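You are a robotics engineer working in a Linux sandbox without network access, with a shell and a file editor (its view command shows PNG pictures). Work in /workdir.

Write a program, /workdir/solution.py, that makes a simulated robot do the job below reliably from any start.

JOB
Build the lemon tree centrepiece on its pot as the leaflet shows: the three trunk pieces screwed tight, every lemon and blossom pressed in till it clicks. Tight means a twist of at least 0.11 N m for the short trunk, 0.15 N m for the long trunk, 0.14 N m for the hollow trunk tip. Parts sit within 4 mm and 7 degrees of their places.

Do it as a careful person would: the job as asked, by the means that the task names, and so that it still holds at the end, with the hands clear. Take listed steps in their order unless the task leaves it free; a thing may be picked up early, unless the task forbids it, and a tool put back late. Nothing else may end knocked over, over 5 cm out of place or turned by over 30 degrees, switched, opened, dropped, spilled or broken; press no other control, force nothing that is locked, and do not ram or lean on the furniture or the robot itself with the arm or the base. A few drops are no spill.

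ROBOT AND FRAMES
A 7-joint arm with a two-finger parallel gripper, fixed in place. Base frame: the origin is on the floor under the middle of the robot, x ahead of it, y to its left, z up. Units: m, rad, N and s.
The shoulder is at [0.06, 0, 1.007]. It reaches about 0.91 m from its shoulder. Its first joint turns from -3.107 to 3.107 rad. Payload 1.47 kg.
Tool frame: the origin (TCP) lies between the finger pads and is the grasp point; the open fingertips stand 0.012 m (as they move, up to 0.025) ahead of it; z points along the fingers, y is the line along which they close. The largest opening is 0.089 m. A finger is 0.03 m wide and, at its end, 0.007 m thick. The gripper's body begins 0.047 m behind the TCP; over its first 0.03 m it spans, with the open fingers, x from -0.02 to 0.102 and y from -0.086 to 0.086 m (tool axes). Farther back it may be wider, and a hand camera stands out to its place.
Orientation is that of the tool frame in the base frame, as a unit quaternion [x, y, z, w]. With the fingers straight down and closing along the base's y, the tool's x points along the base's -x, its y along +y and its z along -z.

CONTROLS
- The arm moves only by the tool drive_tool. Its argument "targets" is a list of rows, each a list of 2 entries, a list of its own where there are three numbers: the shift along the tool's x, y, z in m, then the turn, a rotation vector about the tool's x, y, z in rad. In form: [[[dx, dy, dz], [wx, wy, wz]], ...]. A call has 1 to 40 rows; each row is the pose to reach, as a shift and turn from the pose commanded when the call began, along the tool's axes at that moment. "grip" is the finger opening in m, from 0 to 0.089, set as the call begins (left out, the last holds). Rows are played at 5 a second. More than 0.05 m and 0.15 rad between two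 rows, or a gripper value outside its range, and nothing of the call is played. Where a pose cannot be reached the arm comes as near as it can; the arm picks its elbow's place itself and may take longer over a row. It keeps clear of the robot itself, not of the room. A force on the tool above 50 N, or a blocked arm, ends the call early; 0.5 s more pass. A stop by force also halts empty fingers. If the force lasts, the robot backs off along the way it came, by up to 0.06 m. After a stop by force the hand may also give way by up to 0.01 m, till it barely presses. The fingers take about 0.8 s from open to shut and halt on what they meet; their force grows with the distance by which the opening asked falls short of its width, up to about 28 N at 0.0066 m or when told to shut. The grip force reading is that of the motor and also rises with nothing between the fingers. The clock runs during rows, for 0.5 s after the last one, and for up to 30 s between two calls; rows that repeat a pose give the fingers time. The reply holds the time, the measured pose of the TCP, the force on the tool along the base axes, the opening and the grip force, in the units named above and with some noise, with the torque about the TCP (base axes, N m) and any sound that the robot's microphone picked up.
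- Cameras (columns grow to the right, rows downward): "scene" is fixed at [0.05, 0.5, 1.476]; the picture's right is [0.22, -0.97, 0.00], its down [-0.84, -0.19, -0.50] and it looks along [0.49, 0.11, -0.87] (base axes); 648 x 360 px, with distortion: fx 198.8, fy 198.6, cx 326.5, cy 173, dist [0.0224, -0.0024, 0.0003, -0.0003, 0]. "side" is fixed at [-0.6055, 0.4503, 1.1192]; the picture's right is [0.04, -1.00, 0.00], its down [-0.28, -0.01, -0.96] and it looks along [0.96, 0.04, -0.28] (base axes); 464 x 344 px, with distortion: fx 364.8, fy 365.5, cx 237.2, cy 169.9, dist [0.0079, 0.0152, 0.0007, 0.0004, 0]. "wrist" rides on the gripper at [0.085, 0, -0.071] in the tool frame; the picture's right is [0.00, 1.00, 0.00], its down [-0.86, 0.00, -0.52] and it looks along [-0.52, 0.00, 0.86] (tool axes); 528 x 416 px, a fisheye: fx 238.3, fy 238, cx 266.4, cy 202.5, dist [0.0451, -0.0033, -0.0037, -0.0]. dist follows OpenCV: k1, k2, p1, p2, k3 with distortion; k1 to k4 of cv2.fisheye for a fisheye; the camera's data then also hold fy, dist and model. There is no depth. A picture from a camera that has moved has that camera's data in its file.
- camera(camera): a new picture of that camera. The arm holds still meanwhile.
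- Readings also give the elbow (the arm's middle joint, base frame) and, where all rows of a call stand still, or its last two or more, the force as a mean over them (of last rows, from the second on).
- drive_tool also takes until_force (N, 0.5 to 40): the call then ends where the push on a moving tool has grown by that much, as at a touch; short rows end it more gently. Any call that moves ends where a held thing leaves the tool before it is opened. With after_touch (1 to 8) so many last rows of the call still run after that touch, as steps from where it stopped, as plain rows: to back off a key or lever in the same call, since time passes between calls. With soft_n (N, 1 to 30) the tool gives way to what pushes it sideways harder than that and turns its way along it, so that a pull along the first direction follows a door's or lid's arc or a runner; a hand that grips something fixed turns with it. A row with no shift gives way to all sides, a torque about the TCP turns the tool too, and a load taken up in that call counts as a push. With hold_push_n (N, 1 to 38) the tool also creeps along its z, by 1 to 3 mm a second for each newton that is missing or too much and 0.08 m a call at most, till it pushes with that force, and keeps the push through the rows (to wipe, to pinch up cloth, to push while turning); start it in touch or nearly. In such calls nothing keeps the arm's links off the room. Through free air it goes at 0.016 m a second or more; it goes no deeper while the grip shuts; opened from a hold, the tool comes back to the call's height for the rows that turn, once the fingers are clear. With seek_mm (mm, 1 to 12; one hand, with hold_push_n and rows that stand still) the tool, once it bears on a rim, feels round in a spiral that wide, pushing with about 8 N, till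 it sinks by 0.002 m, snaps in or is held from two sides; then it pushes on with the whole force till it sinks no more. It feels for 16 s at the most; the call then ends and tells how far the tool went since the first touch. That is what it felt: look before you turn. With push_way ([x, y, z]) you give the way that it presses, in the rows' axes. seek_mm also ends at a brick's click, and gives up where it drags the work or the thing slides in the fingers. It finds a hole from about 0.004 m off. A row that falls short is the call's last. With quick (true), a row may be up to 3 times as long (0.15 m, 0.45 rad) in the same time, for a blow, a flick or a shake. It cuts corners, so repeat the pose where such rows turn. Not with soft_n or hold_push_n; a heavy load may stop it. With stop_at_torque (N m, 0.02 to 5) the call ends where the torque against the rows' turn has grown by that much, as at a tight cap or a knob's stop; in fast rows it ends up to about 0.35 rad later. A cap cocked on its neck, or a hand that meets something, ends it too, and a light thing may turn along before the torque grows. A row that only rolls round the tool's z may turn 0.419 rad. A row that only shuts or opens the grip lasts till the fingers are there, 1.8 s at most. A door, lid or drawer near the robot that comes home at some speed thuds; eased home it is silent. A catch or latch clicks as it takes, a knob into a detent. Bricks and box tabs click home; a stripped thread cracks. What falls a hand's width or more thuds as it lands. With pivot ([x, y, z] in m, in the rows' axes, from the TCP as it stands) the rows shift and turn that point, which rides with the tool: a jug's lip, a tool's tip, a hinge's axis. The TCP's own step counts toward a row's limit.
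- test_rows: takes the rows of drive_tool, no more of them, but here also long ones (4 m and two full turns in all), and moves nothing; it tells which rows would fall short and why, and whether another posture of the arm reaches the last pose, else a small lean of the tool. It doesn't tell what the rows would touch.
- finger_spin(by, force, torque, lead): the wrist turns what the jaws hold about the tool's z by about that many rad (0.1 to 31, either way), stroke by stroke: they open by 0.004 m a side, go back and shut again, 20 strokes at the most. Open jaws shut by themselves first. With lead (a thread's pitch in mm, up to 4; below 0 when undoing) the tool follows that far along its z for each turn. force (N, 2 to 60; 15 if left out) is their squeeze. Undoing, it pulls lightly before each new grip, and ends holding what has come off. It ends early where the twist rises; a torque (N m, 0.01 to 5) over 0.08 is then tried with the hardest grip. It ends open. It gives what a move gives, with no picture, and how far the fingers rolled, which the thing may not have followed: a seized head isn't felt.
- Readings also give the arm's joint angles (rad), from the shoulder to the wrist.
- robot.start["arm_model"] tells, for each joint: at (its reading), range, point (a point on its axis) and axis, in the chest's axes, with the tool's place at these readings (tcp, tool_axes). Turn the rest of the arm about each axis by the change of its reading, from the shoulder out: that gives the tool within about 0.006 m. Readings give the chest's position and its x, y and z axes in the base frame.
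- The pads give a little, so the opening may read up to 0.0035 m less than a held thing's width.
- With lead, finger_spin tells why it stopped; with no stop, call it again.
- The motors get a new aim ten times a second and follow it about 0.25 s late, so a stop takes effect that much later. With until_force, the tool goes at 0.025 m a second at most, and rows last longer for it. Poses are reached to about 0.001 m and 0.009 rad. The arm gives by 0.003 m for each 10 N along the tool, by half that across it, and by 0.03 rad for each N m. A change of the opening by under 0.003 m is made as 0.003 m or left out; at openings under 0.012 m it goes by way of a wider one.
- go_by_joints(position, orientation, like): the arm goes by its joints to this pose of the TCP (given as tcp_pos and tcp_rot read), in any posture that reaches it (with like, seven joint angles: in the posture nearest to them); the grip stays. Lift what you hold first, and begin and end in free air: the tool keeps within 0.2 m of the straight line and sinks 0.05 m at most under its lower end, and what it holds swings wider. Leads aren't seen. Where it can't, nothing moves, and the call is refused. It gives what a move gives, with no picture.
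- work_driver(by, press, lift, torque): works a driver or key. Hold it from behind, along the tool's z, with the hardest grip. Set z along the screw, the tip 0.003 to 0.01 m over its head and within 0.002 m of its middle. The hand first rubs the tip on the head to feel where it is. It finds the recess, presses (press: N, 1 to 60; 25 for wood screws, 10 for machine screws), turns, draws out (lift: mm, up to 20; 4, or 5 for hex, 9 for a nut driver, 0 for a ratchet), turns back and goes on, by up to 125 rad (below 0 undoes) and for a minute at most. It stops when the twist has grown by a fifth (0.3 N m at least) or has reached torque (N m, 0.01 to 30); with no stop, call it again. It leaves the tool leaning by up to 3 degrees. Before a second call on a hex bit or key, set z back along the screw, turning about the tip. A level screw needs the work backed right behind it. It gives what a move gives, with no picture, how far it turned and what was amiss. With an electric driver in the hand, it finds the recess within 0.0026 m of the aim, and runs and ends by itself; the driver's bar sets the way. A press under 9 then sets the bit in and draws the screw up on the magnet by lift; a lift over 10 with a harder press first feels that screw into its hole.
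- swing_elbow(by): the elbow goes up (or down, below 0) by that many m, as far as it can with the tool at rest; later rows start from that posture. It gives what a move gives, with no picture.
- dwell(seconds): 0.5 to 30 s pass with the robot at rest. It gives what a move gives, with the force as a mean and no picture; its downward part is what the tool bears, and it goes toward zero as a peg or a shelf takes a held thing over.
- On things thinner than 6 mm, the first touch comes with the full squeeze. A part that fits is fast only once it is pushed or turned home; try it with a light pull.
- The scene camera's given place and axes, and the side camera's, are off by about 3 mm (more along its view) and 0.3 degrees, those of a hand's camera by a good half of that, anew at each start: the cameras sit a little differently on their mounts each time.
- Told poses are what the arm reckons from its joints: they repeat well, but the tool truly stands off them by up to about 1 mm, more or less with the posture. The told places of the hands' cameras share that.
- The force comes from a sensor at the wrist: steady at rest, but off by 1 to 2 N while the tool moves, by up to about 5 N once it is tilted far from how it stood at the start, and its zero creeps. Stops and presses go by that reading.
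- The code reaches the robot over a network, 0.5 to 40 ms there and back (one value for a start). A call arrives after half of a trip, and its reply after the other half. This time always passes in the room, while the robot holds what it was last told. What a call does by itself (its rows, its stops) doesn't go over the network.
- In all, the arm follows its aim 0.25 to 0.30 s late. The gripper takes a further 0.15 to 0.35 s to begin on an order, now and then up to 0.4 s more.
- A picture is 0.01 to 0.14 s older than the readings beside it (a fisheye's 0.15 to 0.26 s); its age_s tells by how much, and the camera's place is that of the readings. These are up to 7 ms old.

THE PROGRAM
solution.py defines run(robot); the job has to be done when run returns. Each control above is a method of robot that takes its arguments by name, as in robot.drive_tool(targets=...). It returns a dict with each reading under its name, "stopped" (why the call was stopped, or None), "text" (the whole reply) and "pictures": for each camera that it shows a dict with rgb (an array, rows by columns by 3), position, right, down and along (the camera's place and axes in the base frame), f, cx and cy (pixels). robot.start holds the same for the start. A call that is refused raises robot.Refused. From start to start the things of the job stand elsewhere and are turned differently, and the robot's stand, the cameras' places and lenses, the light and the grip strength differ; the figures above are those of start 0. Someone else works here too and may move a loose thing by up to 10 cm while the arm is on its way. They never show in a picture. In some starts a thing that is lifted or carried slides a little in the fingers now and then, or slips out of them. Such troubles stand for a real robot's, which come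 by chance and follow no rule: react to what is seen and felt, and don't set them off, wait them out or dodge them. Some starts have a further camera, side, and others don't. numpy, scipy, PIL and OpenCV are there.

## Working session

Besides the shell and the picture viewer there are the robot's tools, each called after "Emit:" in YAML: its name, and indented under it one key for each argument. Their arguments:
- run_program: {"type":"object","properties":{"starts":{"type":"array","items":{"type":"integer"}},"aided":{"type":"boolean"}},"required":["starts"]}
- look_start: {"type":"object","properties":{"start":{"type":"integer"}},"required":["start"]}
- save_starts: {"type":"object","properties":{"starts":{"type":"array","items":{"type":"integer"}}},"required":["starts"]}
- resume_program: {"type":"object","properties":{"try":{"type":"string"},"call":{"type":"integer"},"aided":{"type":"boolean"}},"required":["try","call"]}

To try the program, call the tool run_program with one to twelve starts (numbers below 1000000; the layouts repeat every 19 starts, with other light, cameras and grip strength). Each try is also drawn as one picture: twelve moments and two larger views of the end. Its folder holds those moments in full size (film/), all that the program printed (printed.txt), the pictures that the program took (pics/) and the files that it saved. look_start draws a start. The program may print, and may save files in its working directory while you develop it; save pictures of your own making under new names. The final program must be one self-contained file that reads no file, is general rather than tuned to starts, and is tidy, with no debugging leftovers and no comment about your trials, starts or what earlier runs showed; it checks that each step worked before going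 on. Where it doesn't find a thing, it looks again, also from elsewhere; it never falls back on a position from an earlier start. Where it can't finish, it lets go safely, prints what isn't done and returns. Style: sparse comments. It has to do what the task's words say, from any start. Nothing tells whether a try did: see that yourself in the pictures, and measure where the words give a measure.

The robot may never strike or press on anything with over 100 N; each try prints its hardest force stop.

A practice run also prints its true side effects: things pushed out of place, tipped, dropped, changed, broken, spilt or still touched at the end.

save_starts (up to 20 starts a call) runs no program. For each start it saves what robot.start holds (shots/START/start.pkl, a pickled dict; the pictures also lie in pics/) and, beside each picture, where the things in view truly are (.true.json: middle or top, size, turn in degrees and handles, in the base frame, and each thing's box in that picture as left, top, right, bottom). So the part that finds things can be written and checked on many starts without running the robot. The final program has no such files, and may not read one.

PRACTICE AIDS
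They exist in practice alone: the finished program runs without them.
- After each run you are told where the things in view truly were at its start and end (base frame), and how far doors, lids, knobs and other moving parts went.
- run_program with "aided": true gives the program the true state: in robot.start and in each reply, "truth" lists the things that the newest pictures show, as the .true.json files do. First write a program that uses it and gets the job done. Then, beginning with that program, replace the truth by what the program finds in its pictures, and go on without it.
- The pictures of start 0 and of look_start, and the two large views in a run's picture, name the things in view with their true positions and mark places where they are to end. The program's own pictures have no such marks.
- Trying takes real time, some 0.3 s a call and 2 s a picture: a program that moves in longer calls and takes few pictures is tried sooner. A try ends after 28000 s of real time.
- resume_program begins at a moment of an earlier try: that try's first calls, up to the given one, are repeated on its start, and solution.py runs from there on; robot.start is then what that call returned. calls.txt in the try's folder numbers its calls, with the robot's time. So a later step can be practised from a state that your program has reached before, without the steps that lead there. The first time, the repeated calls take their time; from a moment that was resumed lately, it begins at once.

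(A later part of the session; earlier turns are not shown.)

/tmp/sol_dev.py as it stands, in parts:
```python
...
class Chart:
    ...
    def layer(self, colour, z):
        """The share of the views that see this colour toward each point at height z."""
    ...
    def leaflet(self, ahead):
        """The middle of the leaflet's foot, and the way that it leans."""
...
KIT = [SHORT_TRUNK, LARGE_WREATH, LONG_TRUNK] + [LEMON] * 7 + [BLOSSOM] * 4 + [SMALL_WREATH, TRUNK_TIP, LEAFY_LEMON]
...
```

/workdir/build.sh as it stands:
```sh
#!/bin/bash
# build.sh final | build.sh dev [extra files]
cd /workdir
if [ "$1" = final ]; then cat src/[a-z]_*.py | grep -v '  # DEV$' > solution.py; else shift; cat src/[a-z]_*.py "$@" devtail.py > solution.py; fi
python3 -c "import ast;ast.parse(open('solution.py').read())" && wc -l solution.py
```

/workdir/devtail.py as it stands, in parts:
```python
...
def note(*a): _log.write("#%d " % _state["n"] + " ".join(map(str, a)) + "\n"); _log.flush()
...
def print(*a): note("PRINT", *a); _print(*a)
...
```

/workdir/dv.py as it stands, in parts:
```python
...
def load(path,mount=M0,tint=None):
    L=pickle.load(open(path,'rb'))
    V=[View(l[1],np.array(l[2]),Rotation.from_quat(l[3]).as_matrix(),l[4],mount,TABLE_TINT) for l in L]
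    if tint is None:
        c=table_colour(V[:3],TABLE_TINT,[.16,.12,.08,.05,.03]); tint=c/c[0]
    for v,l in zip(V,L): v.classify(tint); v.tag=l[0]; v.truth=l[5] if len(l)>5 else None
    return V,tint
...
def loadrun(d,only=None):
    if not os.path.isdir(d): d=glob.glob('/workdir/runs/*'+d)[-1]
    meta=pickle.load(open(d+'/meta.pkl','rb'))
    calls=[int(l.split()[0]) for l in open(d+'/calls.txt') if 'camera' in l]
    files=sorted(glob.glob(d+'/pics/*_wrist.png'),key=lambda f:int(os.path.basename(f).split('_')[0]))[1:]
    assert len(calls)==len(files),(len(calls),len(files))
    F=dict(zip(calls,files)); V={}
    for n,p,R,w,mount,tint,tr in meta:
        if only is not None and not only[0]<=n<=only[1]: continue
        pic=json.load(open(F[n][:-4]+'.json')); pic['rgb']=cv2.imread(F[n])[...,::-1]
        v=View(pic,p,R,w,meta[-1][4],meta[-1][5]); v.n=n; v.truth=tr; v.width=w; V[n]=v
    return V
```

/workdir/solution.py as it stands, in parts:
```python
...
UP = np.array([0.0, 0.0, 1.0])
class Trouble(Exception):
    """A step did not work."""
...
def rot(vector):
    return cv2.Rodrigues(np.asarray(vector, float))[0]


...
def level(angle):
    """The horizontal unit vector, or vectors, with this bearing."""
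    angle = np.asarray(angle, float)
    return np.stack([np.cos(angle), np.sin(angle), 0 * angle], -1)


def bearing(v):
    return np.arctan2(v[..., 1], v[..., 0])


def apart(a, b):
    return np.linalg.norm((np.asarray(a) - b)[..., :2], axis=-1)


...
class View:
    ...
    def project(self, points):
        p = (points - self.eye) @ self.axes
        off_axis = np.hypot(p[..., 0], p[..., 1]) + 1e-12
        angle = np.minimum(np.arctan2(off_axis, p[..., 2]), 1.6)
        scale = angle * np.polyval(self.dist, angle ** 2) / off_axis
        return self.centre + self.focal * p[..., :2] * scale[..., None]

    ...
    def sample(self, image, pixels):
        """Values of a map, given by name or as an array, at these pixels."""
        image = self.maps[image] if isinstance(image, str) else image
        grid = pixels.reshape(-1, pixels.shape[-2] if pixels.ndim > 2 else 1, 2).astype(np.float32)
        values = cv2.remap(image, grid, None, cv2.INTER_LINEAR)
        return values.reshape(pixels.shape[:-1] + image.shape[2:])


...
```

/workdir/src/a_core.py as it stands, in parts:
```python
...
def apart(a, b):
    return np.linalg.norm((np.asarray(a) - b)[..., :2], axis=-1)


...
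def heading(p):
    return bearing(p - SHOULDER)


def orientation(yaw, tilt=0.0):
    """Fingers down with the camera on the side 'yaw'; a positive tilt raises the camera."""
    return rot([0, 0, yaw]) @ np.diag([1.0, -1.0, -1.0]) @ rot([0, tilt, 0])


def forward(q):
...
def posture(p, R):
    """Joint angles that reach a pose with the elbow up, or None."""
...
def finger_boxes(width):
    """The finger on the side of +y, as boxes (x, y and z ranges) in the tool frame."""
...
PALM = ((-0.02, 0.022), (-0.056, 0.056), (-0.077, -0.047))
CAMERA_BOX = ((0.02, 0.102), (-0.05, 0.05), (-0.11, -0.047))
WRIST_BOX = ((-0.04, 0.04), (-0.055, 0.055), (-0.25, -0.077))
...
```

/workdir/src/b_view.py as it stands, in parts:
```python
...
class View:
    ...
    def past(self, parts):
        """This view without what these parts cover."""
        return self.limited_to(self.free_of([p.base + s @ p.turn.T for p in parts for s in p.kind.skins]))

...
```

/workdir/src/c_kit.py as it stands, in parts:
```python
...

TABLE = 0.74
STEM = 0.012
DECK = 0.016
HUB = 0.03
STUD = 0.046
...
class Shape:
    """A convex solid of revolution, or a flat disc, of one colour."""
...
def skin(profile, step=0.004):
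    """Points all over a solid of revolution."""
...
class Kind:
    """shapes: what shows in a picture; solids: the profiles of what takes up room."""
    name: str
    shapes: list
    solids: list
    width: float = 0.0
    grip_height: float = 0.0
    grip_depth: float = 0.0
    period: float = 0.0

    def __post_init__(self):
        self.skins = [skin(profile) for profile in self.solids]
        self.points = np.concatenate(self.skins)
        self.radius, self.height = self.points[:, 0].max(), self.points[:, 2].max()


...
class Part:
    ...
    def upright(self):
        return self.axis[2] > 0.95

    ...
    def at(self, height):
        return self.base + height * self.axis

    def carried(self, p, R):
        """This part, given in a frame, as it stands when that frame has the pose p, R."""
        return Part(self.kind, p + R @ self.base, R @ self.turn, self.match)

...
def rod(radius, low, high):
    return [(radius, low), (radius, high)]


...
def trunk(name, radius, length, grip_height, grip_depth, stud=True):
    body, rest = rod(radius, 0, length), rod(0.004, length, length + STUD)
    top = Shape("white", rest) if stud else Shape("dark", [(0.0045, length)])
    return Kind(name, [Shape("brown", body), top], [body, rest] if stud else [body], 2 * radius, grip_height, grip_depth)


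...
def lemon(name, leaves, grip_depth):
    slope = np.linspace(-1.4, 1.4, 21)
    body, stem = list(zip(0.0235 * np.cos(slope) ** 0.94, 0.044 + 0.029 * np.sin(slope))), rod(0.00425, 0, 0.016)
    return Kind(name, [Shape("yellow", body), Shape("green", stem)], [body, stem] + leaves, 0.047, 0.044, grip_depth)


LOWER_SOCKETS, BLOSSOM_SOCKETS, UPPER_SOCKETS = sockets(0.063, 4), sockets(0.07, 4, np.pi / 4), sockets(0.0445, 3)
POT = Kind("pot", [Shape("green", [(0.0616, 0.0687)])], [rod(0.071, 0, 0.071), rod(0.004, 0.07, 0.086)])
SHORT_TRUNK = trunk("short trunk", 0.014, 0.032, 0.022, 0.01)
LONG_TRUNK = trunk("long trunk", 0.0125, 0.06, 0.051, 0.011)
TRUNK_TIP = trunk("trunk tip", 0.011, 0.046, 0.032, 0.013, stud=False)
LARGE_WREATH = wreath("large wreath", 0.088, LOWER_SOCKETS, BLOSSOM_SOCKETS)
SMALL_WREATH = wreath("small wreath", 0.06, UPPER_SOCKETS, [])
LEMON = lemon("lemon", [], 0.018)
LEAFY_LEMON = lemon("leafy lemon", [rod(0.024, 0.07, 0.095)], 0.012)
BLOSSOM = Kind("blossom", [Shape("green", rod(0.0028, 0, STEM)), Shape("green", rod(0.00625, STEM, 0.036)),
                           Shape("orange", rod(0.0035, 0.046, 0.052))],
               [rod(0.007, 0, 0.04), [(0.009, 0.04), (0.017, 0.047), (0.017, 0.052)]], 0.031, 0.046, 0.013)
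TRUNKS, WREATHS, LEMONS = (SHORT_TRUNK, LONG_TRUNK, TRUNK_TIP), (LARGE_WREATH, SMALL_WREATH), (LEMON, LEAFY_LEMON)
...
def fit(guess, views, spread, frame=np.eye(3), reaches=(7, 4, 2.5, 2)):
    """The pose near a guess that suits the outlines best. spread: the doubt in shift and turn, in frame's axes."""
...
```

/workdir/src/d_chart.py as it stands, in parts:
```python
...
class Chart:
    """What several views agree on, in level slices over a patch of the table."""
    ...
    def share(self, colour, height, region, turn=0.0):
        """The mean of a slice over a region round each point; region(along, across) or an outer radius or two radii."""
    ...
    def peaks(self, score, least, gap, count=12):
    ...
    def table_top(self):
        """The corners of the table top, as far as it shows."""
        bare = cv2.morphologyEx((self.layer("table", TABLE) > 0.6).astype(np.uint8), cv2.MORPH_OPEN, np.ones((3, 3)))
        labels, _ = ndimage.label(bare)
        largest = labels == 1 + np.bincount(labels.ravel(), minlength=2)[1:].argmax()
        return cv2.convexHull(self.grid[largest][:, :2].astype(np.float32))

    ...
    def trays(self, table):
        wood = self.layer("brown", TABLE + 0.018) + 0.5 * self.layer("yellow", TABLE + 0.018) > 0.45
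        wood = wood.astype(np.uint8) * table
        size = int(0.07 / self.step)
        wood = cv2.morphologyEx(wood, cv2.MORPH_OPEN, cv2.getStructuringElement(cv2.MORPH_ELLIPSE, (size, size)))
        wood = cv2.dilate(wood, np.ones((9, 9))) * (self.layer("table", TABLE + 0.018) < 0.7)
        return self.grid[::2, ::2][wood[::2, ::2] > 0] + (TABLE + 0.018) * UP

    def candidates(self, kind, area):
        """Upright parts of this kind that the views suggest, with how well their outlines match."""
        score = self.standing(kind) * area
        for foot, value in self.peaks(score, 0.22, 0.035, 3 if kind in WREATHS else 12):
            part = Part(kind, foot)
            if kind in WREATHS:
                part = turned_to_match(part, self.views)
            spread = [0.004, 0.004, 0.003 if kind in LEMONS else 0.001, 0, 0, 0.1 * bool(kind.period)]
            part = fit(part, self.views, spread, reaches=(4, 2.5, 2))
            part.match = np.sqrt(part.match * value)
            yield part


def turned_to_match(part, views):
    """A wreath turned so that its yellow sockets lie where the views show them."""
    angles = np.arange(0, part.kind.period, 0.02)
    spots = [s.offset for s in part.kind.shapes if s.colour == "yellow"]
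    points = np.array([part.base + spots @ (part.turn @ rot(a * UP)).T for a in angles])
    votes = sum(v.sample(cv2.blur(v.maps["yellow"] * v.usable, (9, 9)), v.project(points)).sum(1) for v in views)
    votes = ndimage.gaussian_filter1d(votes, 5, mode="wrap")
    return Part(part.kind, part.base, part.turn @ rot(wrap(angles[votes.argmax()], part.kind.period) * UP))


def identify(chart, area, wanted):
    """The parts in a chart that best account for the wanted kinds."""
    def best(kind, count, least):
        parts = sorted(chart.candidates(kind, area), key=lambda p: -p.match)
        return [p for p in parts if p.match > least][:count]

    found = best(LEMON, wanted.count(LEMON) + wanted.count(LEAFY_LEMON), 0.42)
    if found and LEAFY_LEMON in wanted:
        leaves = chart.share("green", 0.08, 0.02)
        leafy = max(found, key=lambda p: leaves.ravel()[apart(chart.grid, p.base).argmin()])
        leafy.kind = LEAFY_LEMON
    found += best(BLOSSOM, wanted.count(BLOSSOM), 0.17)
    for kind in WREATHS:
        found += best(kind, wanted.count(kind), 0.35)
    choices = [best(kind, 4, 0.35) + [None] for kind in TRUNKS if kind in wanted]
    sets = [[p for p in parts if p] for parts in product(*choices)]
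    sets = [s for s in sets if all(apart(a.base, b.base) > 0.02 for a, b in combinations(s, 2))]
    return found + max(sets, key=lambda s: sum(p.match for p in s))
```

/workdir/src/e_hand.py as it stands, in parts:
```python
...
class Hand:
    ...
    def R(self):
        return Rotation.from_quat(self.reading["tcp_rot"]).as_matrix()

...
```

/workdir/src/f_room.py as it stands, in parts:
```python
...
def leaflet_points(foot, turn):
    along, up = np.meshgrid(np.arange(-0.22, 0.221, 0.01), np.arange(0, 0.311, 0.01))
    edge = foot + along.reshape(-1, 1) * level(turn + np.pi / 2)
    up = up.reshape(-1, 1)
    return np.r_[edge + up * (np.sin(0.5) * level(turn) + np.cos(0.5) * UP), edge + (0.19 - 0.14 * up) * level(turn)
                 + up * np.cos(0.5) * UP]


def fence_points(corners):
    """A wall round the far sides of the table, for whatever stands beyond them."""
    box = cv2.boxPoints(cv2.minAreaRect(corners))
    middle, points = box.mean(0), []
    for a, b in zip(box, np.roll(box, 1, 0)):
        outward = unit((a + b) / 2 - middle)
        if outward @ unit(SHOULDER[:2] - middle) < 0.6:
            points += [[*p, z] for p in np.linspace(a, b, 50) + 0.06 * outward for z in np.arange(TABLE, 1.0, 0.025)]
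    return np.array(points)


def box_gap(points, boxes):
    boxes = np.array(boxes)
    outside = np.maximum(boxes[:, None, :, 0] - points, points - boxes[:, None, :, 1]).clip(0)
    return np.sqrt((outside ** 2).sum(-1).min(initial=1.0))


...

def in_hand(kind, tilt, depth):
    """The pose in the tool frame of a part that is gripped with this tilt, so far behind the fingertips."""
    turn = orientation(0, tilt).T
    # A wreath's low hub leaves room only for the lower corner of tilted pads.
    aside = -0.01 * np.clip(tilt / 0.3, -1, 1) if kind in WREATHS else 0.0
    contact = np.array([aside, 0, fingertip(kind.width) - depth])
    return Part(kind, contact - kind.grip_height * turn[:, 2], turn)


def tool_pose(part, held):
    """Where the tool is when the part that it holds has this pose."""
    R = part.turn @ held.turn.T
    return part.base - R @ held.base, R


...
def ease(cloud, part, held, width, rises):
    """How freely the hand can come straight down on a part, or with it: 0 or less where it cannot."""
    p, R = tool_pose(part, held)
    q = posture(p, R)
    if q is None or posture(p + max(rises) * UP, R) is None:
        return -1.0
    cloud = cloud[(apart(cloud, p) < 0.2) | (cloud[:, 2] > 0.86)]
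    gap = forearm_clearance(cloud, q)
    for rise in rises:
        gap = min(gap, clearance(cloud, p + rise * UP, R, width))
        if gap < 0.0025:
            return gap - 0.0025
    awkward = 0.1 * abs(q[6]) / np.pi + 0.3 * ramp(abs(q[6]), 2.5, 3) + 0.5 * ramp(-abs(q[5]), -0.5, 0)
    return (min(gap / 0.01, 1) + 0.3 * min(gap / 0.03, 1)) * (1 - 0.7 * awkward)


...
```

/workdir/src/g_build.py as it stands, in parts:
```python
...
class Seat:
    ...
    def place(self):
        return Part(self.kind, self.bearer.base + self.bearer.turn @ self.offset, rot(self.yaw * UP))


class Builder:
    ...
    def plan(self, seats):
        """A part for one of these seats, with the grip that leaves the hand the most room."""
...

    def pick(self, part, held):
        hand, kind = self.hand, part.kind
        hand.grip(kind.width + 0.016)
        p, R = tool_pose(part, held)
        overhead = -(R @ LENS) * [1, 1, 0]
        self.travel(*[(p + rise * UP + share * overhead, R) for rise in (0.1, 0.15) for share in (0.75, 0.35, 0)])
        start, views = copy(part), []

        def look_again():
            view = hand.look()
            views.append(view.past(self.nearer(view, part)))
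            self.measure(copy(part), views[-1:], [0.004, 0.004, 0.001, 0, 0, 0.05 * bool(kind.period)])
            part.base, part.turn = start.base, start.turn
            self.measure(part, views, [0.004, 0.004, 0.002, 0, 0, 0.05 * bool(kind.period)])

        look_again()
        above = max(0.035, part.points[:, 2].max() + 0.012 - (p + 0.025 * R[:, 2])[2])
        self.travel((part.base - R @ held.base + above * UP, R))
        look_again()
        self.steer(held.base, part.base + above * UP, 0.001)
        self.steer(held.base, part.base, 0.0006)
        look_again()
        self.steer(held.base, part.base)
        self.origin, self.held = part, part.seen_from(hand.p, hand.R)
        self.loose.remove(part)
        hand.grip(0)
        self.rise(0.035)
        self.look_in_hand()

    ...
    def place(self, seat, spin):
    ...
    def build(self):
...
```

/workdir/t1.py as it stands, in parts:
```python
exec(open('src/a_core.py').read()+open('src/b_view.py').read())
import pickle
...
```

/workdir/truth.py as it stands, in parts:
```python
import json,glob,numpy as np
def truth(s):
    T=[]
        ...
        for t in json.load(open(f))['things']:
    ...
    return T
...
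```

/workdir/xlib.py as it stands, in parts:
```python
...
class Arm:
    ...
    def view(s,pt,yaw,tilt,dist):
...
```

```bash
cd /workdir && python3 - <<'E'
def sub(f,a,b):
    s=open(f).read(); assert s.count(a)==1,(f,a,s.count(a)); open(f,'w').write(s.replace(a,b))
s=open('src/d_chart.py').read()
a=s.index('def identify')
s=s[:a]+'''def leafiness(part, views):
    tuft = part.base + skin(rod(0.012, 0.076, 0.088)) @ part.turn.T
    seen = [(v.sample("usable", v.project(tuft)), v.sample("green", v.project(tuft))) for v in views]
    return sum((usable * green).sum() for usable, green in seen) / (sum(usable.sum() for usable, _ in seen) + 1)


def identify(chart, area, wanted):
    """The parts in a chart that best account for the wanted kinds."""
    def middle(part):
        return part.at(part.kind.grip_height)

    def ranked(parts, least):
        kept = []
        for part in sorted(parts, key=lambda p: -p.match):
            if part.match > least and all(apart(middle(part), middle(p)) > 2 * part.kind.radius - 0.01 for p in kept):
                kept.append(part)
        return kept

    def best(kind, count, least, sure):
        parts = ranked(chart.upright(kind, area), least) if count else []
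        certain = [p for p in parts if p.match > sure]
        if len(certain) < count and kind not in WREATHS:
            rest = area * np.all([area] + [apart(chart.grid, p.base) > 0.04 for p in certain], axis=0)
            parts = ranked(parts + list(chart.toppled(kind, rest)), least)
        return parts

    count = wanted.count(LEMON) + wanted.count(LEAFY_LEMON)
    found = best(LEMON, count, 0.42, 0.6)[:count]
    if found: note("leaves", np.round([leafiness(p, chart.views) for p in found], 2))  # DEV
    leafy = max(found, key=lambda p: leafiness(p, chart.views), default=None)
    if leafy and (len(found) == count or leafiness(leafy, chart.views) > 0.15):
        leafy.kind = LEAFY_LEMON
    found += best(BLOSSOM, wanted.count(BLOSSOM), 0.17, 0.2)[:wanted.count(BLOSSOM)]
    for kind in WREATHS:
        found += best(kind, wanted.count(kind), 0.35, 0.35)[:1]
    choices = [best(kind, 1, 0.35, 0.58)[:4] + [None] for kind in TRUNKS if kind in wanted]
    sets = [[p for p in parts if p] for parts in product(*choices)]
    sets = [s for s in sets if all(apart(middle(a), middle(b)) > 0.02 for a, b in combinations(s, 2))]
    return found + max(sets, key=lambda s: sum(p.match for p in s))
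'''
s=s.replace('def candidates(self, kind, area):','def upright(self, kind, area):')
s=s.replace('''            part.match = np.sqrt(part.match * value)
            yield part
''','''            part.match = np.sqrt(part.match * value)
            yield part

    def lying(self, kind, height, slope, turn):
        """How much each point looks like the foot of a part that lies with this bearing."""
        score, shapes = 1.0, [s for s in kind.shapes if len(s.profile) > 1]
        for shape in shapes:
            radii, along = np.array(shape.profile).T
            z = round(height + along.mean() * np.sin(slope), 3)

            def within(margin):
                return lambda a, b: ((abs(a - along.mean()) <= np.ptp(along) / 2 + margin)
                                     & (abs(b) <= np.interp(a, along, radii) + margin))

            if shape is kind.body:
                score *= self.share(shape.colour, z, within(0), turn) * (1 - self.share(
                    shape.colour, z, lambda a, b: within(0.014)(a, b) & ~within(0.005)(a, b), turn))
            else:
                score *= 0.4 + 0.6 * np.sqrt(self.share(shape.colour, z, within(0.001), turn))
        return score

    def toppled(self, kind, area):
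        """Lying parts of this kind that the views suggest, with how well their outlines match."""
        for floor, (height, slope) in product((0, TRAY), kind.rests):
            turns = np.arange(0, 2 * np.pi, np.pi / 12)
            scores = np.array([self.lying(kind, floor + height, slope, turn) for turn in turns]) * area
            for foot, value in self.peaks(scores.max(0), 0.18, 0.025, 6):
                turn = turns[scores.reshape(len(turns), -1)[:, apart(self.grid, foot).argmin()].argmax()]
                part = Part(kind, foot + (floor + height) * UP, resting(level(turn) * np.cos(slope) + np.sin(slope) * UP))
                part = fit(part, self.views, [0.004, 0.004, 0.002, 0.1, 0.1, 0.15], reaches=(4, 2.5, 2))
                yield Part(kind, part.base, resting(part.axis), np.sqrt(part.match * value))
''')
s=s.replace('TABLE + 0.018','TABLE + TRAY')
open('src/d_chart.py','w').write(s)
sub('src/c_kit.py','TABLE = 0.74\n','TABLE = 0.74\nTRAY = 0.018\n')
sub('src/c_kit.py','''    """shapes: what shows in a picture; solids: the profiles of what takes up room."""''','''    """shapes: what shows in a picture; solids: the profiles of what takes up room;
    rests: the height of its foot and the slope of its axis, for each way that it may lie."""''')
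sub('src/c_kit.py','''    period: float = 0.0

    def __post_init__(self):
''','''    period: float = 0.0
    rests: tuple = ()

    def __post_init__(self):
        self.body = max(self.shapes, key=lambda shape: np.ptp(shape.points, axis=0).prod())
''')
sub('src/c_kit.py','''    return Kind(name, [Shape("brown", body), top], [body, rest] if stud else [body], 2 * radius, grip_height, grip_depth)''','''    slope = (0.004 - radius) / STUD
    rests = [(radius, 0)] + [(radius - slope * length, slope)] * (stud and length < STUD)
    return Kind(name, [Shape("brown", body), top], [body] + [rest] * stud, 2 * radius, grip_height, grip_depth,
                rests=rests)''')
sub('src/c_kit.py','''[body, stem] + leaves, 0.047, 0.044, grip_depth)''','''[body, stem] + leaves, 0.047, 0.044, grip_depth,
                rests=[(0.0235, 0)])''')
sub('src/c_kit.py','''0.031, 0.046, 0.01)''','''0.031, 0.046, 0.01,
               rests=[(0.003, 0.25)])''')
sub('src/c_kit.py','''Shape("green", rod(0.03, 0, DECK)) if part.kind in WREATHS else max(
        part.kind.shapes, key=lambda s: np.ptp(s.points, axis=0).prod())''','''Shape("green", rod(0.06, 0, DECK)) if part.kind in WREATHS else part.kind.body''')
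E
cat >> devtail.py <<'E'

# resume support: DONE parts are taken as built (from truth), MOUNT/TINT known
def resume_with(count, mount, tint, pot_xy, first=None):
    global _run
    def go(robot):
        robot.start["pictures"] = robot.camera(camera="wrist")["pictures"]
        b = Builder(robot); b.hand.mount = np.array(mount); b.hand.tint = np.array(tint)
        T = robot.camera(camera="scene")["truth"] + robot.camera(camera="wrist")["truth"]
        c = np.r_[pot_xy, TABLE]
        yaw = lambda name: rot(np.radians([t["yaw"] for t in T if t["name"] == name][0]) * UP)
        stack = [Part(POT, c)]
        for i, kind in enumerate([SHORT_TRUNK, LARGE_WREATH, LONG_TRUNK] + [LEMON] * 4 + [BLOSSOM] * 4 + [SMALL_WREATH, TRUNK_TIP] + [LEMON] * 3):
            if i >= count: break
            if kind is SHORT_TRUNK: p = Part(kind, c + .07 * UP)
            elif kind is LARGE_WREATH: p = big = Part(kind, c + .102 * UP, yaw("large leaf wreath"))
            elif kind is LONG_TRUNK: p = Part(kind, c + .132 * UP)
            elif kind is SMALL_WREATH: p = sm = Part(kind, c + .192 * UP, yaw("small leaf wreath"))
            elif kind is TRUNK_TIP: p = Part(kind, c + .222 * UP)
            elif i < 7: p = Part(kind, big.base + big.turn @ LOWER_SOCKETS[i - 3] - SOCKET * UP)
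            elif i < 11: p = Part(kind, big.base + big.turn @ BLOSSOM_SOCKETS[i - 7] - SOCKET * UP)
            else: p = Part(kind, sm.base + sm.turn @ UPPER_SOCKETS[i - 13] - SOCKET * UP)
            p.fast = True; stack.append(p)
        b.built = list(stack); todo = stack[1:]
        b.find_pot = lambda: None; b.calibrate_on = lambda pot: None
        mount0 = b.mount
        def fake(seats):
            if todo:
                p = todo.pop(0); seats.remove(min(seats, key=lambda s: apart(s.place.base, p.base))); return p
            return mount0(seats)
        b.mount = fake
        if first: first(b)
        try: b.build()
        except Trouble as t: print("Not done:", t)
    _run = go
E
cat > mkres.py <<'E'
import sys,pickle,glob
d=glob.glob('runs/*'+sys.argv[1])[-1]; m=pickle.load(open(d+'/meta.pkl','rb'))[-1]
print("resume_with(%s, %s, %s, (%s)%s)"%(sys.argv[2],m[4].round(6).tolist(),[float(x) for x in m[5]],sys.argv[3],", first" if len(sys.argv)>4 else ""))
E
./build.sh dev && python3 mkres.py 018_start32 7 .5138,.2107 >> solution.py; tail -2 solution.py
cat > /tmp/a.py <<'E'
from dv import *
import time
V=loadrun('018_start32',(530,558)); W=loadrun('018_start21',(40,66))
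for vs,c,want in ((list(W.values()),(.514,.01),KIT),):
    t=time.time(); ch=Chart(vs,c,.72,.003); area=ch.within(ch.table_top()); print(time.time()-t)
    for p in identify(ch,area,want): print(p.kind.name,p.base,round(p.match,2),p.upright)
    print(time.time()-t)
    for k in (LEMON,BLOSSOM,SHORT_TRUNK,LONG_TRUNK,TRUNK_TIP):
        t=time.time(); print(k.name,sorted([round(float(p.match),2) for p in ch.toppled(k,area)])[::-1],round(time.time()-t,1))
E
python3 -c "exec(open('/tmp/a.py').read())"
```

```text
1509 solution.py
    _run = go
resume_with(7, [0.081078, -0.0009, -0.06704, -0.427374, -0.424241, 1.526885], [1.0, 0.8600000143051147, 0.6477987170219421], (.5138,.2107))
0.281508207321167
leaves [0. 0. 0. 0. 0. 0.]
lemon [0.3942 0.0858 0.7395] 0.83 True
lemon [ 0.3701 -0.0044  0.7393] 0.82 True
lemon [0.314  0.0993 0.7397] 0.81 True
lemon [ 0.2948 -0.1201  0.7391] 0.81 True
lemon [0.6391 0.0614 0.7399] 0.78 True
lemon [0.3005 0.2837 0.7404] 0.73 True
blossom [ 0.5392 -0.1811  0.7398] 0.31 True
blossom [ 0.6052 -0.1384  0.74  ] 0.28 True
blossom [ 0.487  -0.3474  0.7401] 0.24 True
blossom [ 0.32   -0.3702  0.7399] 0.23 True
large wreath [ 0.6453 -0.344   0.7397] 0.79 True
short trunk [ 0.4251 -0.1026  0.7391] 0.7 True
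long trunk [ 0.3726 -0.2147  0.7395] 0.64 True
trunk tip [ 0.6747 -0.1823  0.7394] 0.76 True
5.678353548049927
lemon [0.4, 0.38, 0.38, 0.37, 0.36, 0.34, 0.32, 0.32, 0.3, 0.3, 0.29, 0.27] 1.5
blossom [0.37, 0.36, 0.29, 0.28, 0.28, 0.28, 0.28, 0.28, 0.24, 0.23, 0.18, 0.18] 3.1
short trunk [0.36, 0.32, 0.29, 0.29, 0.28, 0.28, 0.28, 0.27, 0.27, 0.26, 0.26, 0.26, 0.25, 0.25, 0.25, 0.24, 0.23, 0.23, 0.23, 0.23, 0.21, 0.2, 0.2, 0.19] 4.7
long trunk [0.3, 0.26, 0.24, 0.24, 0.21, 0.19, 0.19, 0.18, 0.18, 0.16, 0.14, 0.11] 2.0
trunk tip [0.43, 0.41, 0.41, 0.33, 0.32, 0.31, 0.31, 0.3, 0.3, 0.29, 0.28, 0.27] 1.8
```

```bash
cd /workdir && cat > /tmp/a.py <<'E'
from dv import *
ims=[]
for s,c in ((21,(.514,.01)),(27,(.427,.441)),(32,(.514,.21)),(36,(.371,-.356))):
    W=loadrun('018_start%d'%s,(40,66)); ch=Chart(list(W.values()),c,.72,.003)
    im=(np.dstack([ch.layer('table',TABLE)]*3)*200).astype(np.uint8); hull=ch.table_top()
    cv2.polylines(im,[((hull-ch.grid[0,0,:2])/ch.step).round().astype(np.int32)],True,(0,0,255),1); ims.append(cv2.resize(im,(320,320),interpolation=cv2.INTER_AREA))
cv2.imwrite('v/a.png',np.hstack(ims))
E
python3 -c "exec(open('/tmp/a.py').read())"
```

```text
(no output)
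```

View /workdir/v/a.png

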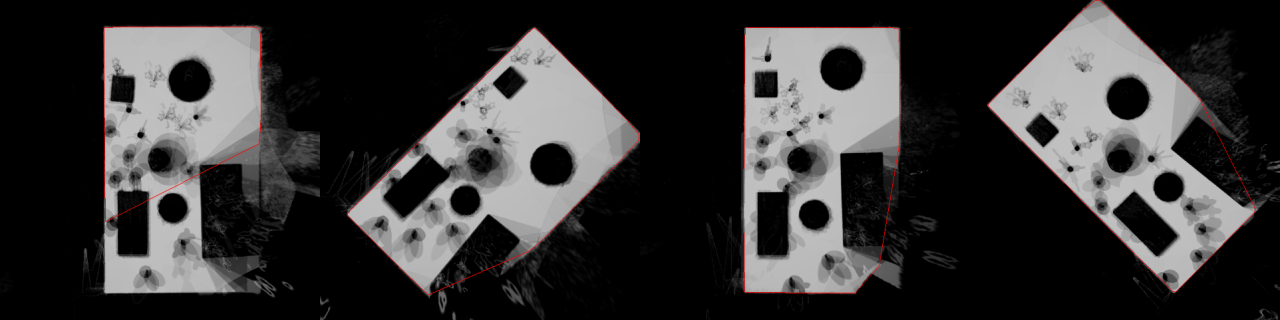

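```bash
cd /workdir && python3 - <<'E'
def sub(f,a,b):
    s=open(f).read(); assert s.count(a)==1,(f,a,s.count(a)); open(f,'w').write(s.replace(a,b))
sub('src/d_chart.py','''        """The corners of the table top, as far as it shows."""''','''        """The corners of the table top."""''')
sub('src/d_chart.py','''        largest = labels == 1 + np.bincount(labels.ravel(), minlength=2)[1:].argmax()
        return cv2.convexHull(self.grid[largest][:, :2].astype(np.float32))''','''        sizes = np.bincount(labels.ravel())
        large = (labels > 0) & (sizes[labels] > 0.15 * sizes[1:].max(initial=0))
        if not large.any():
            raise Trouble("the table was not found")
        return cv2.boxPoints(cv2.minAreaRect(self.grid[large][:, :2].astype(np.float32)))''')
sub('src/f_room.py','''    box = cv2.boxPoints(cv2.minAreaRect(corners))
    middle, points = box.mean(0), []
    for a, b in zip(box, np.roll(box, 1, 0)):''','''    middle, points = corners.mean(0), []
    for a, b in zip(corners, np.roll(corners, 1, 0)):''')
sub('src/d_chart.py','''    def best(kind, count, least, sure):
        parts = ranked(chart.upright(kind, area), least) if count else []
        certain = [p for p in parts if p.match > sure]
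        if len(certain) < count and kind not in WREATHS:''','''    def best(kind, count, least, sure):
        parts = ranked(chart.upright(kind, area), least) if count else []
        certain = [p for p in parts if p.match > sure]
        if len(certain) < count and kind is LEMON:''')
E
./build.sh dev && python3 mkres.py 018_start32 7 .5138,.2107 >> solution.py; sed -n 525,530p runs/018_start32/calls.txt
```

```text
1511 solution.py
525 863.1 s drive_tool
526 864.0 s drive_tool
527 865.8 s drive_tool
528 867.1 s dwell
529 867.2 s camera
530 898.7 s drive_tool
```

Emit:
resume_program:
  try: "018_start32"
  call: 528
  aided: true

```text
start 32: the program ran to its end; ended at 1462 s after 341 calls; force stops 0; side effects: none; picture: runs/020_start32/film.png
truly, at the start (base frame, m): large leaf wreath middle [0.699, -0.199, 0.755], turned 178.0 degrees; small leaf wreath middle [0.576, 0.452, 0.755], turned 8.0 degrees; short trunk middle [0.367, -0.246, 0.779], turned -80.0 degrees; long trunk middle [0.466, 0.09, 0.793], turned -54.0 degrees; hollow trunk tip middle [0.609, 0.011, 0.763], turned 118.0 degrees; lemon pick middle [0.452, 0.327, 0.777], turned -16.0 degrees; lemon pick middle [0.351, 0.532, 0.783], turned -90.0 degrees; lemon pick middle [0.351, 0.458, 0.783], turned -90.0 degrees; lemon pick middle [0.345, 0.129, 0.777], turned 100.0 degrees; lemon pick middle [0.427, 0.532, 0.783], turned -90.0 degrees; lemon pick middle [0.335, 0.231, 0.777], turned 31.0 degrees; lemon pick middle [0.63, 0.641, 0.777], turned 109.0 degrees; blossom pick middle [0.466, -0.105, 0.765], turned -162.0 degrees; blossom pick middle [0.387, 0.004, 0.765], turned 160.0 degrees; blossom pick middle [0.476, -0.033, 0.765], turned 156.0 degrees;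 blossom pick middle [0.514, 0.041, 0.765], turned 178.0 degrees
truly, at the end (base frame, m): large leaf wreath middle [0.514, 0.211, 0.857], turned -95.0 degrees; small leaf wreath middle [0.576, 0.452, 0.755], turned 8.0 degrees; short trunk middle [0.514, 0.21, 0.849], turned 0.0 degrees; long trunk middle [0.514, 0.21, 0.925], turned 66.0 degrees; hollow trunk tip middle [0.609, 0.011, 0.763], turned 118.0 degrees; lemon pick middle [0.52, 0.273, 0.881], turned -61.0 degrees; lemon pick middle [0.351, 0.532, 0.783], turned -90.0 degrees; lemon pick middle [0.577, 0.205, 0.881], turned -135.0 degrees; lemon pick middle [0.451, 0.216, 0.881], turned 174.0 degrees; lemon pick middle [0.427, 0.532, 0.783], turned -90.0 degrees; lemon pick middle [0.508, 0.148, 0.881], turned -104.0 degrees; lemon pick middle [0.63, 0.641, 0.777], turned 109.0 degrees; blossom pick middle [0.466, -0.105, 0.765], turned -162.0 degrees; blossom pick middle [0.387, 0.004, 0.765], turned 160.0 degrees; blossom pick middle [0.476, -0.033, 0.765], turned 156.0 degrees; blossom pick middle [0.514, 0.041, 0.765], turned 178.0 degrees
Setback: a blossom has moved
Setback: a blossom has moved
Setback: a blossom has moved
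Setback: a blossom has moved
Setback: a blossom has moved
Setback: a blossom has moved
Setback: a blossom has moved
Setback: a blossom has moved
Setback: a blossom has moved
Setback: a blossom has moved
Not done: a blossom has moved
```

```bash
cd /workdir; grep -v "go_by" runs/020_start32/log.txt | head -30 | cut -c1-150; head -3 runs/020_start32/calls.txt; ls runs/020_start32/pics | head -4;  tail -1 runs/020_start32/log.txt
```

```text
#30 tree [-4.  0.  0.] 0.36774004
#30 leaflet [0.6988 0.4007 0.74  ] -0.045316836095454394 0.47982728
#30 leaves [0.   0.   0.   0.67]
#30 found lemon [0.426  0.5339 0.7438] 0.81 
#30 found lemon [0.3501 0.5336 0.7447] 0.80 
#30 found lemon [0.6293 0.6427 0.7386] 0.76 
#30 found leafy lemon [0.4722 0.7447 0.7393] 0.70 
#30 found blossom [ 0.4765 -0.0318  0.7396] 0.46 
#30 found blossom [0.5147 0.0424 0.7397] 0.43 
#30 found blossom [0.3875 0.0045 0.7396] 0.39 
#30 found blossom [ 0.4666 -0.1046  0.7398] 0.38 
#30 found small wreath [0.5753 0.4542 0.7385] 0.74 
#30 found trunk tip [0.6101 0.0124 0.7388] 0.79 
#30 plan blossom [0.5147 0.0424 0.7397] score 0.32 tilt 0.30 entry 0.013
#31   > drive 0.047 t918 [ 250.9  547.2 1070.1] M [ 0.5 -1.2  0.2] Tz 0.03 w 0.0468  
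#33   > drive t922 [506.9  73.6 899.7] F [ 0.6 -0.6  0.5] Tz 0.01 w 0.0468  
#35 PRINT Setback: a blossom has moved
#36   > drive t924 [506.6  73.6 950.6] F [ 0.4 -0.9  0.4] Tz -0.01 w 0.0468  
#37   > drive t926 [ 506.7   73.6 1009. ] F [ 0.3 -1.1  0. ] Tz -0.02 w 0.0468  
#64 tree [-4.  0.  0.] 0.37541065
#64 leaves [0.   0.   0.   0.63]
#64 found lemon [0.4258 0.5336 0.7441] 0.80 
#64 found lemon [0.3501 0.5334 0.7447] 0.80 
#64 found lemon [0.6287 0.6424 0.7389] 0.76 
#64 found leafy lemon [0.4722 0.7442 0.7394] 0.70 
#64 found blossom [ 0.476  -0.0318  0.7398] 0.44 
#64 found blossom [0.5151 0.0419 0.7397] 0.42 
#64 found blossom [0.3877 0.0039 0.7398] 0.41 
#64 found blossom [ 0.4663 -0.104   0.7397] 0.40 
#64 found small wreath [0.5752 0.4541 0.7387] 0.75 
1 6.5 s go_by_joints
2 7.9 s dwell
3 7.9 s camera
574_wrist.json
574_wrist.png
575_scene.json
575_scene.png
#341 END real 1102 s
```

```bash
cd /workdir && python3 - <<'E'
def sub(f,a,b):
    s=open(f).read(); assert s.count(a)==1,(f,a,s.count(a)); open(f,'w').write(s.replace(a,b))
sub('src/c_kit.py','''    """Whether the view clearly shows something else where the part's body should be."""''','''    """Whether the view shows the bare table, or a tray, where the part's body should be."""''')
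sub('src/c_kit.py','''    return view.sample("usable", pixels).mean() > 0.8 and view.sample(shape.colour, pixels).mean() < 0.1''','''    usable, own, table, tray = (view.sample(name, pixels).mean() for name in ("usable", shape.colour, "table", "brown"))
    return usable > 0.8 and own < 0.1 and table + tray > 0.8''')
sub('src/g_build.py','''0.3, 1, 1):''','''0.2, 1, 1):''')
sub('src/g_build.py','''            if apart(foot, base) > 0.012:''','''            if apart(foot, base) > 0.012 and score[len(score) // 2, len(score) // 2] < 0.7 * value:''')
sub('src/i_build.py','''            if not views:
                self.check_neighbours(view, part)''','''            if not views and wary:
                self.check_neighbours(view, part)''')
sub('src/i_build.py','def pick(self, part, held):','def pick(self, part, held, wary):')
sub('src/i_build.py','self.pick(*self.plan(seats))','self.pick(*self.plan(seats), wary=attempt == 0)')
sub('src/i_build.py','for _ in range(ATTEMPTS):','for attempt in range(ATTEMPTS):')
s=open('dv.py').read()
a=s.index("    calls=[int"); b=s.index("    for n,p,R,w,mount")
s=s[:a]+'''    files=sorted(glob.glob(d+'/pics/*_wrist.png'),key=lambda f:int(os.path.basename(f).split('_')[0]))[-len(meta):]
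    F=dict(zip([m[0] for m in meta],files)); V={}
'''+s[b:]
s+='''
KINDS={k.name:k for k in KIT+[POT]} 
def found(d,n):
    import re
    if not os.path.isdir(d): d=glob.glob('/workdir/runs/*'+d)[-1]
    out=[]
    for l in open(d+'/log.txt'):
        m=re.match(r'#(\\d+) found (.*) \\[(.*?)\\] ',l)
        if m and int(m.group(1))==n: out.append(Part(KINDS[m.group(2)],np.array(m.group(3).split(),float)))
    return out
'''
open('dv.py','w').write(s)
E
cat > /tmp/a.py <<'E'
from dv import *
import time
for run,n,rng in (('020_start32',30,(1,70)),('018_start21',66,(40,130)),('018_start27',66,(40,130)),('018_start36',66,(40,130)),('012_start21',66,(40,130))):
    L=found(run,n); V=loadrun(run,rng); S=Scene.__new__(Scene); S.loose=L; S.built=[]
    print(run,[(k,o.kind.name,o.base[:2].round(2).tolist()) for k,v in V.items() for o in L if apart(o.base,v.tcp)<.25 and (o.kind is not SHORT_TRUNK) and is_gone(o,v.past(S.in_front(v,o)))])
import cProfile,pstats
V=loadrun('020_start32',(1,30)); pr=cProfile.Profile(); pr.enable()
ch=Chart(list(V.values()),(.514,.21),.72,.003); T=ch.table_top(); Chart(list(V.values()),(.514,.21),.7,.005).leaflet(.4); L=identify(ch,ch.within(T),KIT[7:])
c=np.array([.514,.21,0]); yaw=np.radians(-95); Tn=rot(yaw*UP)
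built=[Part(POT,c+.74*UP),Part(SHORT_TRUNK,c+.81*UP),Part(LARGE_WREATH,c+.842*UP,Tn),Part(LONG_TRUNK,c+.872*UP)]
built+=[Part(LEMON,c+.842*UP+Tn@s-.013*UP) for s in LOWER_SOCKETS]
part=[p for p in L if p.kind is BLOSSOM][0]
cloud=np.concatenate([p.points for p in L+built if p is not part]+[leaflet_points(np.array([.6988,.4,.74]),-.04),fence_points(T)]); print(len(cloud))
best_grip(cloud,part,socket_seats(BLOSSOM,built[2],BLOSSOM_SOCKETS))
pr.disable(); pstats.Stats(pr).sort_stats('cumtime').print_stats(16)
E
python3 -c "
import builtins; builtins.mm=lambda v:v
exec(open('/tmp/a.py').read())" | cut -c1-200 | grep -v '^$'
```

```text
020_start32 []
018_start21 [(92, 'lemon', [0.37, -0.0])]
018_start27 []
018_start36 []
012_start21 [(88, 'lemon', [0.37, -0.0])]
leaflet [0.699 0.395 0.74 ] -0.019999999999999213 0.47999603
leaves [0.   0.   0.   0.67]
24773
plan blossom [ 0.4764 -0.0317  0.7396] score 0.32 tilt 0.30 entry 0.013
         4750475 function calls (4739595 primitive calls) in 15.092 seconds
   Ordered by: cumulative time
   List reduced from 308 to 16 due to restriction <16>
   ncalls  tottime  percall  cumtime  percall filename:lineno(function)
        1    0.001    0.001   12.247   12.247 <string>:1118(best_grip)
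     1680    0.317    0.000   12.151    0.007 <string>:830(ease)
13873/3011    0.007    0.000    9.913    0.003 {built-in method builtins.max}
       14    0.000    0.000    9.578    0.684 <string>:1109(landing)
     1358    0.011    0.000    9.575    0.007 <string>:1114(<genexpr>)
     2073    0.728    0.000    4.816    0.002 <string>:787(clearance)
     3218    0.349    0.000    4.319    0.001 <string>:103(posture)
   115691    4.061    0.000    4.061    0.000 {method 'reduce' of 'numpy.ufunc' objects}
     2073    1.355    0.001    3.649    0.002 <string>:781(box_gap)
       14    0.003    0.000    2.668    0.191 <string>:1094(grips)
    36942    0.017    0.000    2.360    0.000 {built-in method builtins.sorted}
        1    0.000    0.000    2.353    2.353 <string>:638(identify)
        5    0.000    0.000    2.343    0.469 <string>:650(best)
        4    0.000    0.000    2.343    0.586 <string>:643(ranked)
       33    0.001    0.000    2.342    0.071 <string>:580(upright)
```

```bash
cd /workdir && python3 - <<'E'
def sub(f,a,b):
    s=open(f).read(); assert s.count(a)==1,(f,a,s.count(a)); open(f,'w').write(s.replace(a,b))
sub('src/a_core.py','''    return np.linalg.norm((np.asarray(a) - b)[..., :2], axis=-1)''','''    return np.sqrt((a[..., 0] - b[..., 0]) ** 2 + (a[..., 1] - b[..., 1]) ** 2)''')
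sub('src/i_build.py','apart(offset, 0) > 0.004 or abs(offset[2] - THREAD) > 0.004','np.abs(offset - THREAD * UP).max() > 0.004')
s=open('src/f_room.py').read()
a=s.index('def box_gap'); b=s.index('def in_hand')
s=s[:a]+'''def box_gap(coordinates, boxes):
    boxes = np.array(boxes)
    outside = np.maximum(boxes[..., :1] - coordinates, coordinates - boxes[..., 1:]).clip(0)
    return np.sqrt((outside ** 2).sum(1).min(initial=1.0))


def clearance(cloud, p, R, width, held=None, floor=TABLE):
    """The least distance from the hand, and what it holds, to a level floor and to these points."""
    boxes = finger_boxes(width) + [PALM, CAMERA_BOX, WRIST_BOX]
    x, y, z = local = R.T @ (cloud - p).T
    x, y, z = local = local[:, (abs(x - 0.01) < 0.13) & (abs(y) < 0.125) & (abs(z + 0.07) < 0.21)]
    ends = np.array(boxes) * R[2, :, None]
    lowest = min(ends.min(2).sum(1).min(), (ends * [[1], [-1], [1]]).min(2).sum(1).min())
    gap = min(p[2] + lowest - floor, box_gap(np.array([x, abs(y), z]), boxes))
    if held is not None:
        x, y, z = held.turn.T @ (local - held.base[:, None])
        gap = min(gap, held.carried(p, R).points[:, 2].min() - floor,
                  box_gap(np.array([np.hypot(x, y), z]), [((0, held.kind.radius), (0, held.kind.height))]))
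    return gap


def forearm_clearance(cloud, q):
    joints = forward(q)[2]
    spine = np.r_[np.linspace(joints[3], joints[4], 10), joints[6:]]
    return cdist(cloud[cloud[:, 2] > spine[:, 2].min() - 0.1], spine).min(initial=1.0) - 0.06


'''+s[b:]
a=s.index('    p, R = tool_pose(part, held)\n    q = posture'); b=s.index('    awkward =')
s=s[:a]+'''    p, R = tool_pose(part, held)
    near, gap = cloud[apart(cloud, p - 0.08 * R[:, 2]) < 0.15 + 0.15 * np.hypot(*R[:2, 2])], 1.0
    for rise in rises:
        gap = min(gap, clearance(near, p + rise * UP, R, width))
        if gap < 0.0025:
            return gap - 0.0025
    q = posture(p, R)
    if q is None or posture(p + max(rises) * UP, R) is None or forearm_clearance(cloud, q) < 0.005:
        return -1.0
'''+s[b:]
open('src/f_room.py','w').write(s)
sub('src/a_core.py','from scipy.spatial import cKDTree\n','from scipy.spatial.distance import cdist\n')
sub('src/h_plan.py','cKDTree(cloud[:, :2]).query(spots[:, :2])[0]','cdist(spots[:, :2], cloud[::3, :2]).min(1)')
sub('src/h_plan.py','''        found.append((ease(cloud, part, held, kind.width + PICK_GAP, (0, 0.03, 0.07)) * (depth / 0.012) ** (
            0 if part.upright else 1.5), held))''','''        firmness = 1 if part.upright else (depth / 0.012) ** 1.5
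        found.append((firmness * ease(cloud, part, held, kind.width + PICK_GAP, (0, 0.03, 0.07)), held))''')
E
sed -i 's/^for run,n,rng in .*/for run,n,rng in ():/' /tmp/a.py; python3 -c "
import builtins; builtins.mm=lambda v:v
exec(open('/tmp/a.py').read())" | cut -c1-150 | grep -v '^$' | head -14; grep -n "apart(" src/*.py | grep -v "def apart" | cut -c1-170 | grep -E "apart\(\*|, 0\)|\("  | head -0
```

```text
leaflet [0.699 0.395 0.74 ] -0.019999999999999213 0.47999603
leaves [0.   0.   0.   0.67]
24773
plan blossom [ 0.4764 -0.0317  0.7396] score 0.32 tilt 0.30 entry 0.013
         1364154 function calls (1364030 primitive calls) in 6.444 seconds
   Ordered by: cumulative time
   List reduced from 318 to 16 due to restriction <16>
   ncalls  tottime  percall  cumtime  percall filename:lineno(function)
        1    0.000    0.000    3.023    3.023 <string>:1114(best_grip)
     1680    0.288    0.000    2.947    0.002 <string>:827(ease)
        1    0.000    0.000    2.804    2.804 <string>:638(identify)
     6630    0.004    0.000    2.798    0.000 {built-in method builtins.sorted}
        5    0.000    0.000    2.795    0.559 <string>:650(best)
        4    0.000    0.000    2.795    0.699 <string>:643(ranked)
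```

```bash
cd /workdir && cat > mock.py <<'E'
"""Kinematic stand-in for the robot: tests planning and control flow without pictures."""
import sys,time,re,builtins
builtins.mm=lambda v:np.round(np.asarray(v)*1e3,1); builtins.versus=lambda *a:''
import dv
from dv import *
G=dv.__dict__
class Robot:
    class Refused(Exception): pass
    def __init__(s):
        s.p=np.array([.52,-.05,1.03]); s.R=orientation(np.pi-.2); s.w=.0888; s.F=0; s.tz=0; s.n=0; s.q=posture(s.p,s.R); s.looks=0
        s.start=s.read(); s.start['pictures']={'wrist':dict(right=s.R[:,1],down=s.R[:,0],along=-s.R[:,2],position=s.p)}
    def read(s,text='',stopped=None,**k):
        s.n+=1; q=posture(s.p,s.R); s.q=s.q if q is None else q
        return {'tcp_pos':s.p.copy(),'tcp_rot':Rotation.from_matrix(s.R).as_quat(),'width':s.w,'force':[0,0,s.F],'ft_torque':[0,0,s.tz],'joint angles':s.q,'text':text,'stopped':stopped,**k}
    def go_by_joints(s,position,orientation,like): s.p=np.array(position); s.R=Rotation.from_quat(orientation).as_matrix(); s.F=0; return s.read()
    def dwell(s,seconds): return s.read()
    def finger_spin(s,**k): s.p[2]-=.005; return s.read(stopped='x',**{'fingers rolled':25})
    def drive_tool(s,targets,grip=None,**k):
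        d,w=map(np.array,targets[-1]); s.p=s.p+s.R@d; s.R=s.R@rot(w); text=''
        s.tz=.3 if abs(w[2])>.02 and s.w<.001 else 0
        if grip is not None: s.w=grip if grip>0 or B.held is None else B.held.kind.width
        s.F=0
        if B.held is not None and s.floor is not None:
            s.F=max(0,(s.floor-(s.p+s.R@B.held.base)[2])*1800)
            if s.F>8 and B.held.kind not in TRUNKS+WREATHS: text='heard: snap'
        return s.read(text)
    floor=None
def trial(scene,verbose=False):
    global B
    pot,leaf,front,table,trays,parts=scene
    robot=Robot(); B=Builder(robot); log=[]
    G['note']=lambda *a: log.append(' '.join(map(str,a))) if a[0]=='plan' else None
    def look(): robot.looks+=1; return V()
    class V:
        def __init__(s): s.tcp,s.tool,s.eye,s.round_fingers=robot.p,robot.R,robot.p,None
        def past(s,a): return s
        limited_to=past
    B.hand.look=look; G['fit']=lambda g,*a,**k:Part(g.kind,g.base,g.turn,.8); G['is_gone']=lambda *a:False
    B.find_pot=lambda:None; B.calibrate_on=lambda p:None; B.survey=lambda:None
    B.built=[Part(POT,pot)]; B.front=front; B.table=table; B.fixed=np.r_[leaflet_points(leaf,front),fence_points(table),trays]; B.loose=[copy(p) for p in parts]
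    ap=B.approach
    def approach(seat,spin): robot.floor=None; ap(seat,spin); robot.floor=seat.place.base[2]+THREAD*(seat.kind in TRUNKS and seat.entry>0)
    B.approach=approach; lg=B.let_go
    def let_go(z): lg(z); robot.floor=None
    B.let_go=let_go; t=time.time()
    try: B.build(); res='ok'
    except Trouble as e: res='FAIL %s at %d'%(e,len(B.built))
    short=' '.join('%s%s/%s%s'%(l.split()[1][:2],*re.search(r'score (\S+) tilt (\S+)',l).groups(),'*' if l.endswith('entry 0.0') else '') for l in log)
    print(res,'calls',robot.n,'looks',robot.looks,'%.0fs'%(time.time()-t),short if verbose or res!='ok' else re.findall(r'\S+\*',short),flush=True)
def scene_of(run,rng=(40,66)):
    d=glob.glob('/workdir/runs/*'+run)[-1]; f='/tmp/scene_%s.pkl'%os.path.basename(d)
    if not os.path.exists(f):
        G['note']=lambda *a:None
        pot=np.array(re.search(r'mount .*\] \[(.*)\]',open(d+'/log.txt').read()).group(1).split(),float)
        vs=list(loadrun(d,rng).values()); ch=Chart([v.past([Part(POT,pot)]) for v in vs],pot,.72,.003); T=ch.table_top()
        leaf,front=Chart(vs,pot,.7,.005).leaflet(heading(pot))
        pickle.dump((pot,leaf,front,T,ch.trays(ch.within(T)),[(p.kind.name,p.base,p.turn) for p in identify(ch,ch.within(T),KIT)]),open(f,'wb'))
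    s=pickle.load(open(f,'rb')); return (*s[:5],[Part(KINDS[n],b,t) for n,b,t in s[5]])
if __name__=='__main__':
    for run in sys.argv[1:]: print(run,end=' '); trial(scene_of(run),True)
E
(python3 mock.py 018_start21 018_start27 > /tmp/m1.txt 2>&1 &  python3 mock.py 018_start32 018_start36 > /tmp/m2.txt 2>&1; wait); cat /tmp/m1.txt /tmp/m2.txt
```

```text
018_start21 Traceback (most recent call last):
  File "/workdir/mock.py", line 60, in <module>
    for run in sys.argv[1:]: print(run,end=' '); trial(scene_of(run),True)
                                                 ~~~~~^^^^^^^^^^^^^^^^^^^^
  File "/workdir/mock.py", line 46, in trial
    try: B.build(); res='ok'
         ~~~~~~~^^
  File "<string>", line 1414, in build
  File "<string>", line 1408, in fill
  File "<string>", line 1395, in mount
  File "<string>", line 1174, in pick
  File "<string>", line 917, in travel
  File "<string>", line 917, in <genexpr>
  File "<string>", line 902, in reach
  File "<string>", line 845, in route
  File "<string>", line 94, in forward
TypeError: iteration over a 0-d array
018_start32 Traceback (most recent call last):
  File "/workdir/mock.py", line 60, in <module>
    for run in sys.argv[1:]: print(run,end=' '); trial(scene_of(run),True)
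                                                 ~~~~~^^^^^^^^^^^^^^^^^^^^
  File "/workdir/mock.py", line 46, in trial
    try: B.build(); res='ok'
         ~~~~~~~^^
  File "<string>", line 1414, in build
  File "<string>", line 1408, in fill
  File "<string>", line 1395, in mount
  File "<string>", line 1174, in pick
  File "<string>", line 917, in travel
  File "<string>", line 917, in <genexpr>
  File "<string>", line 902, in reach
  File "<string>", line 845, in route
  File "<string>", line 94, in forward
TypeError: iteration over a 0-d array
```

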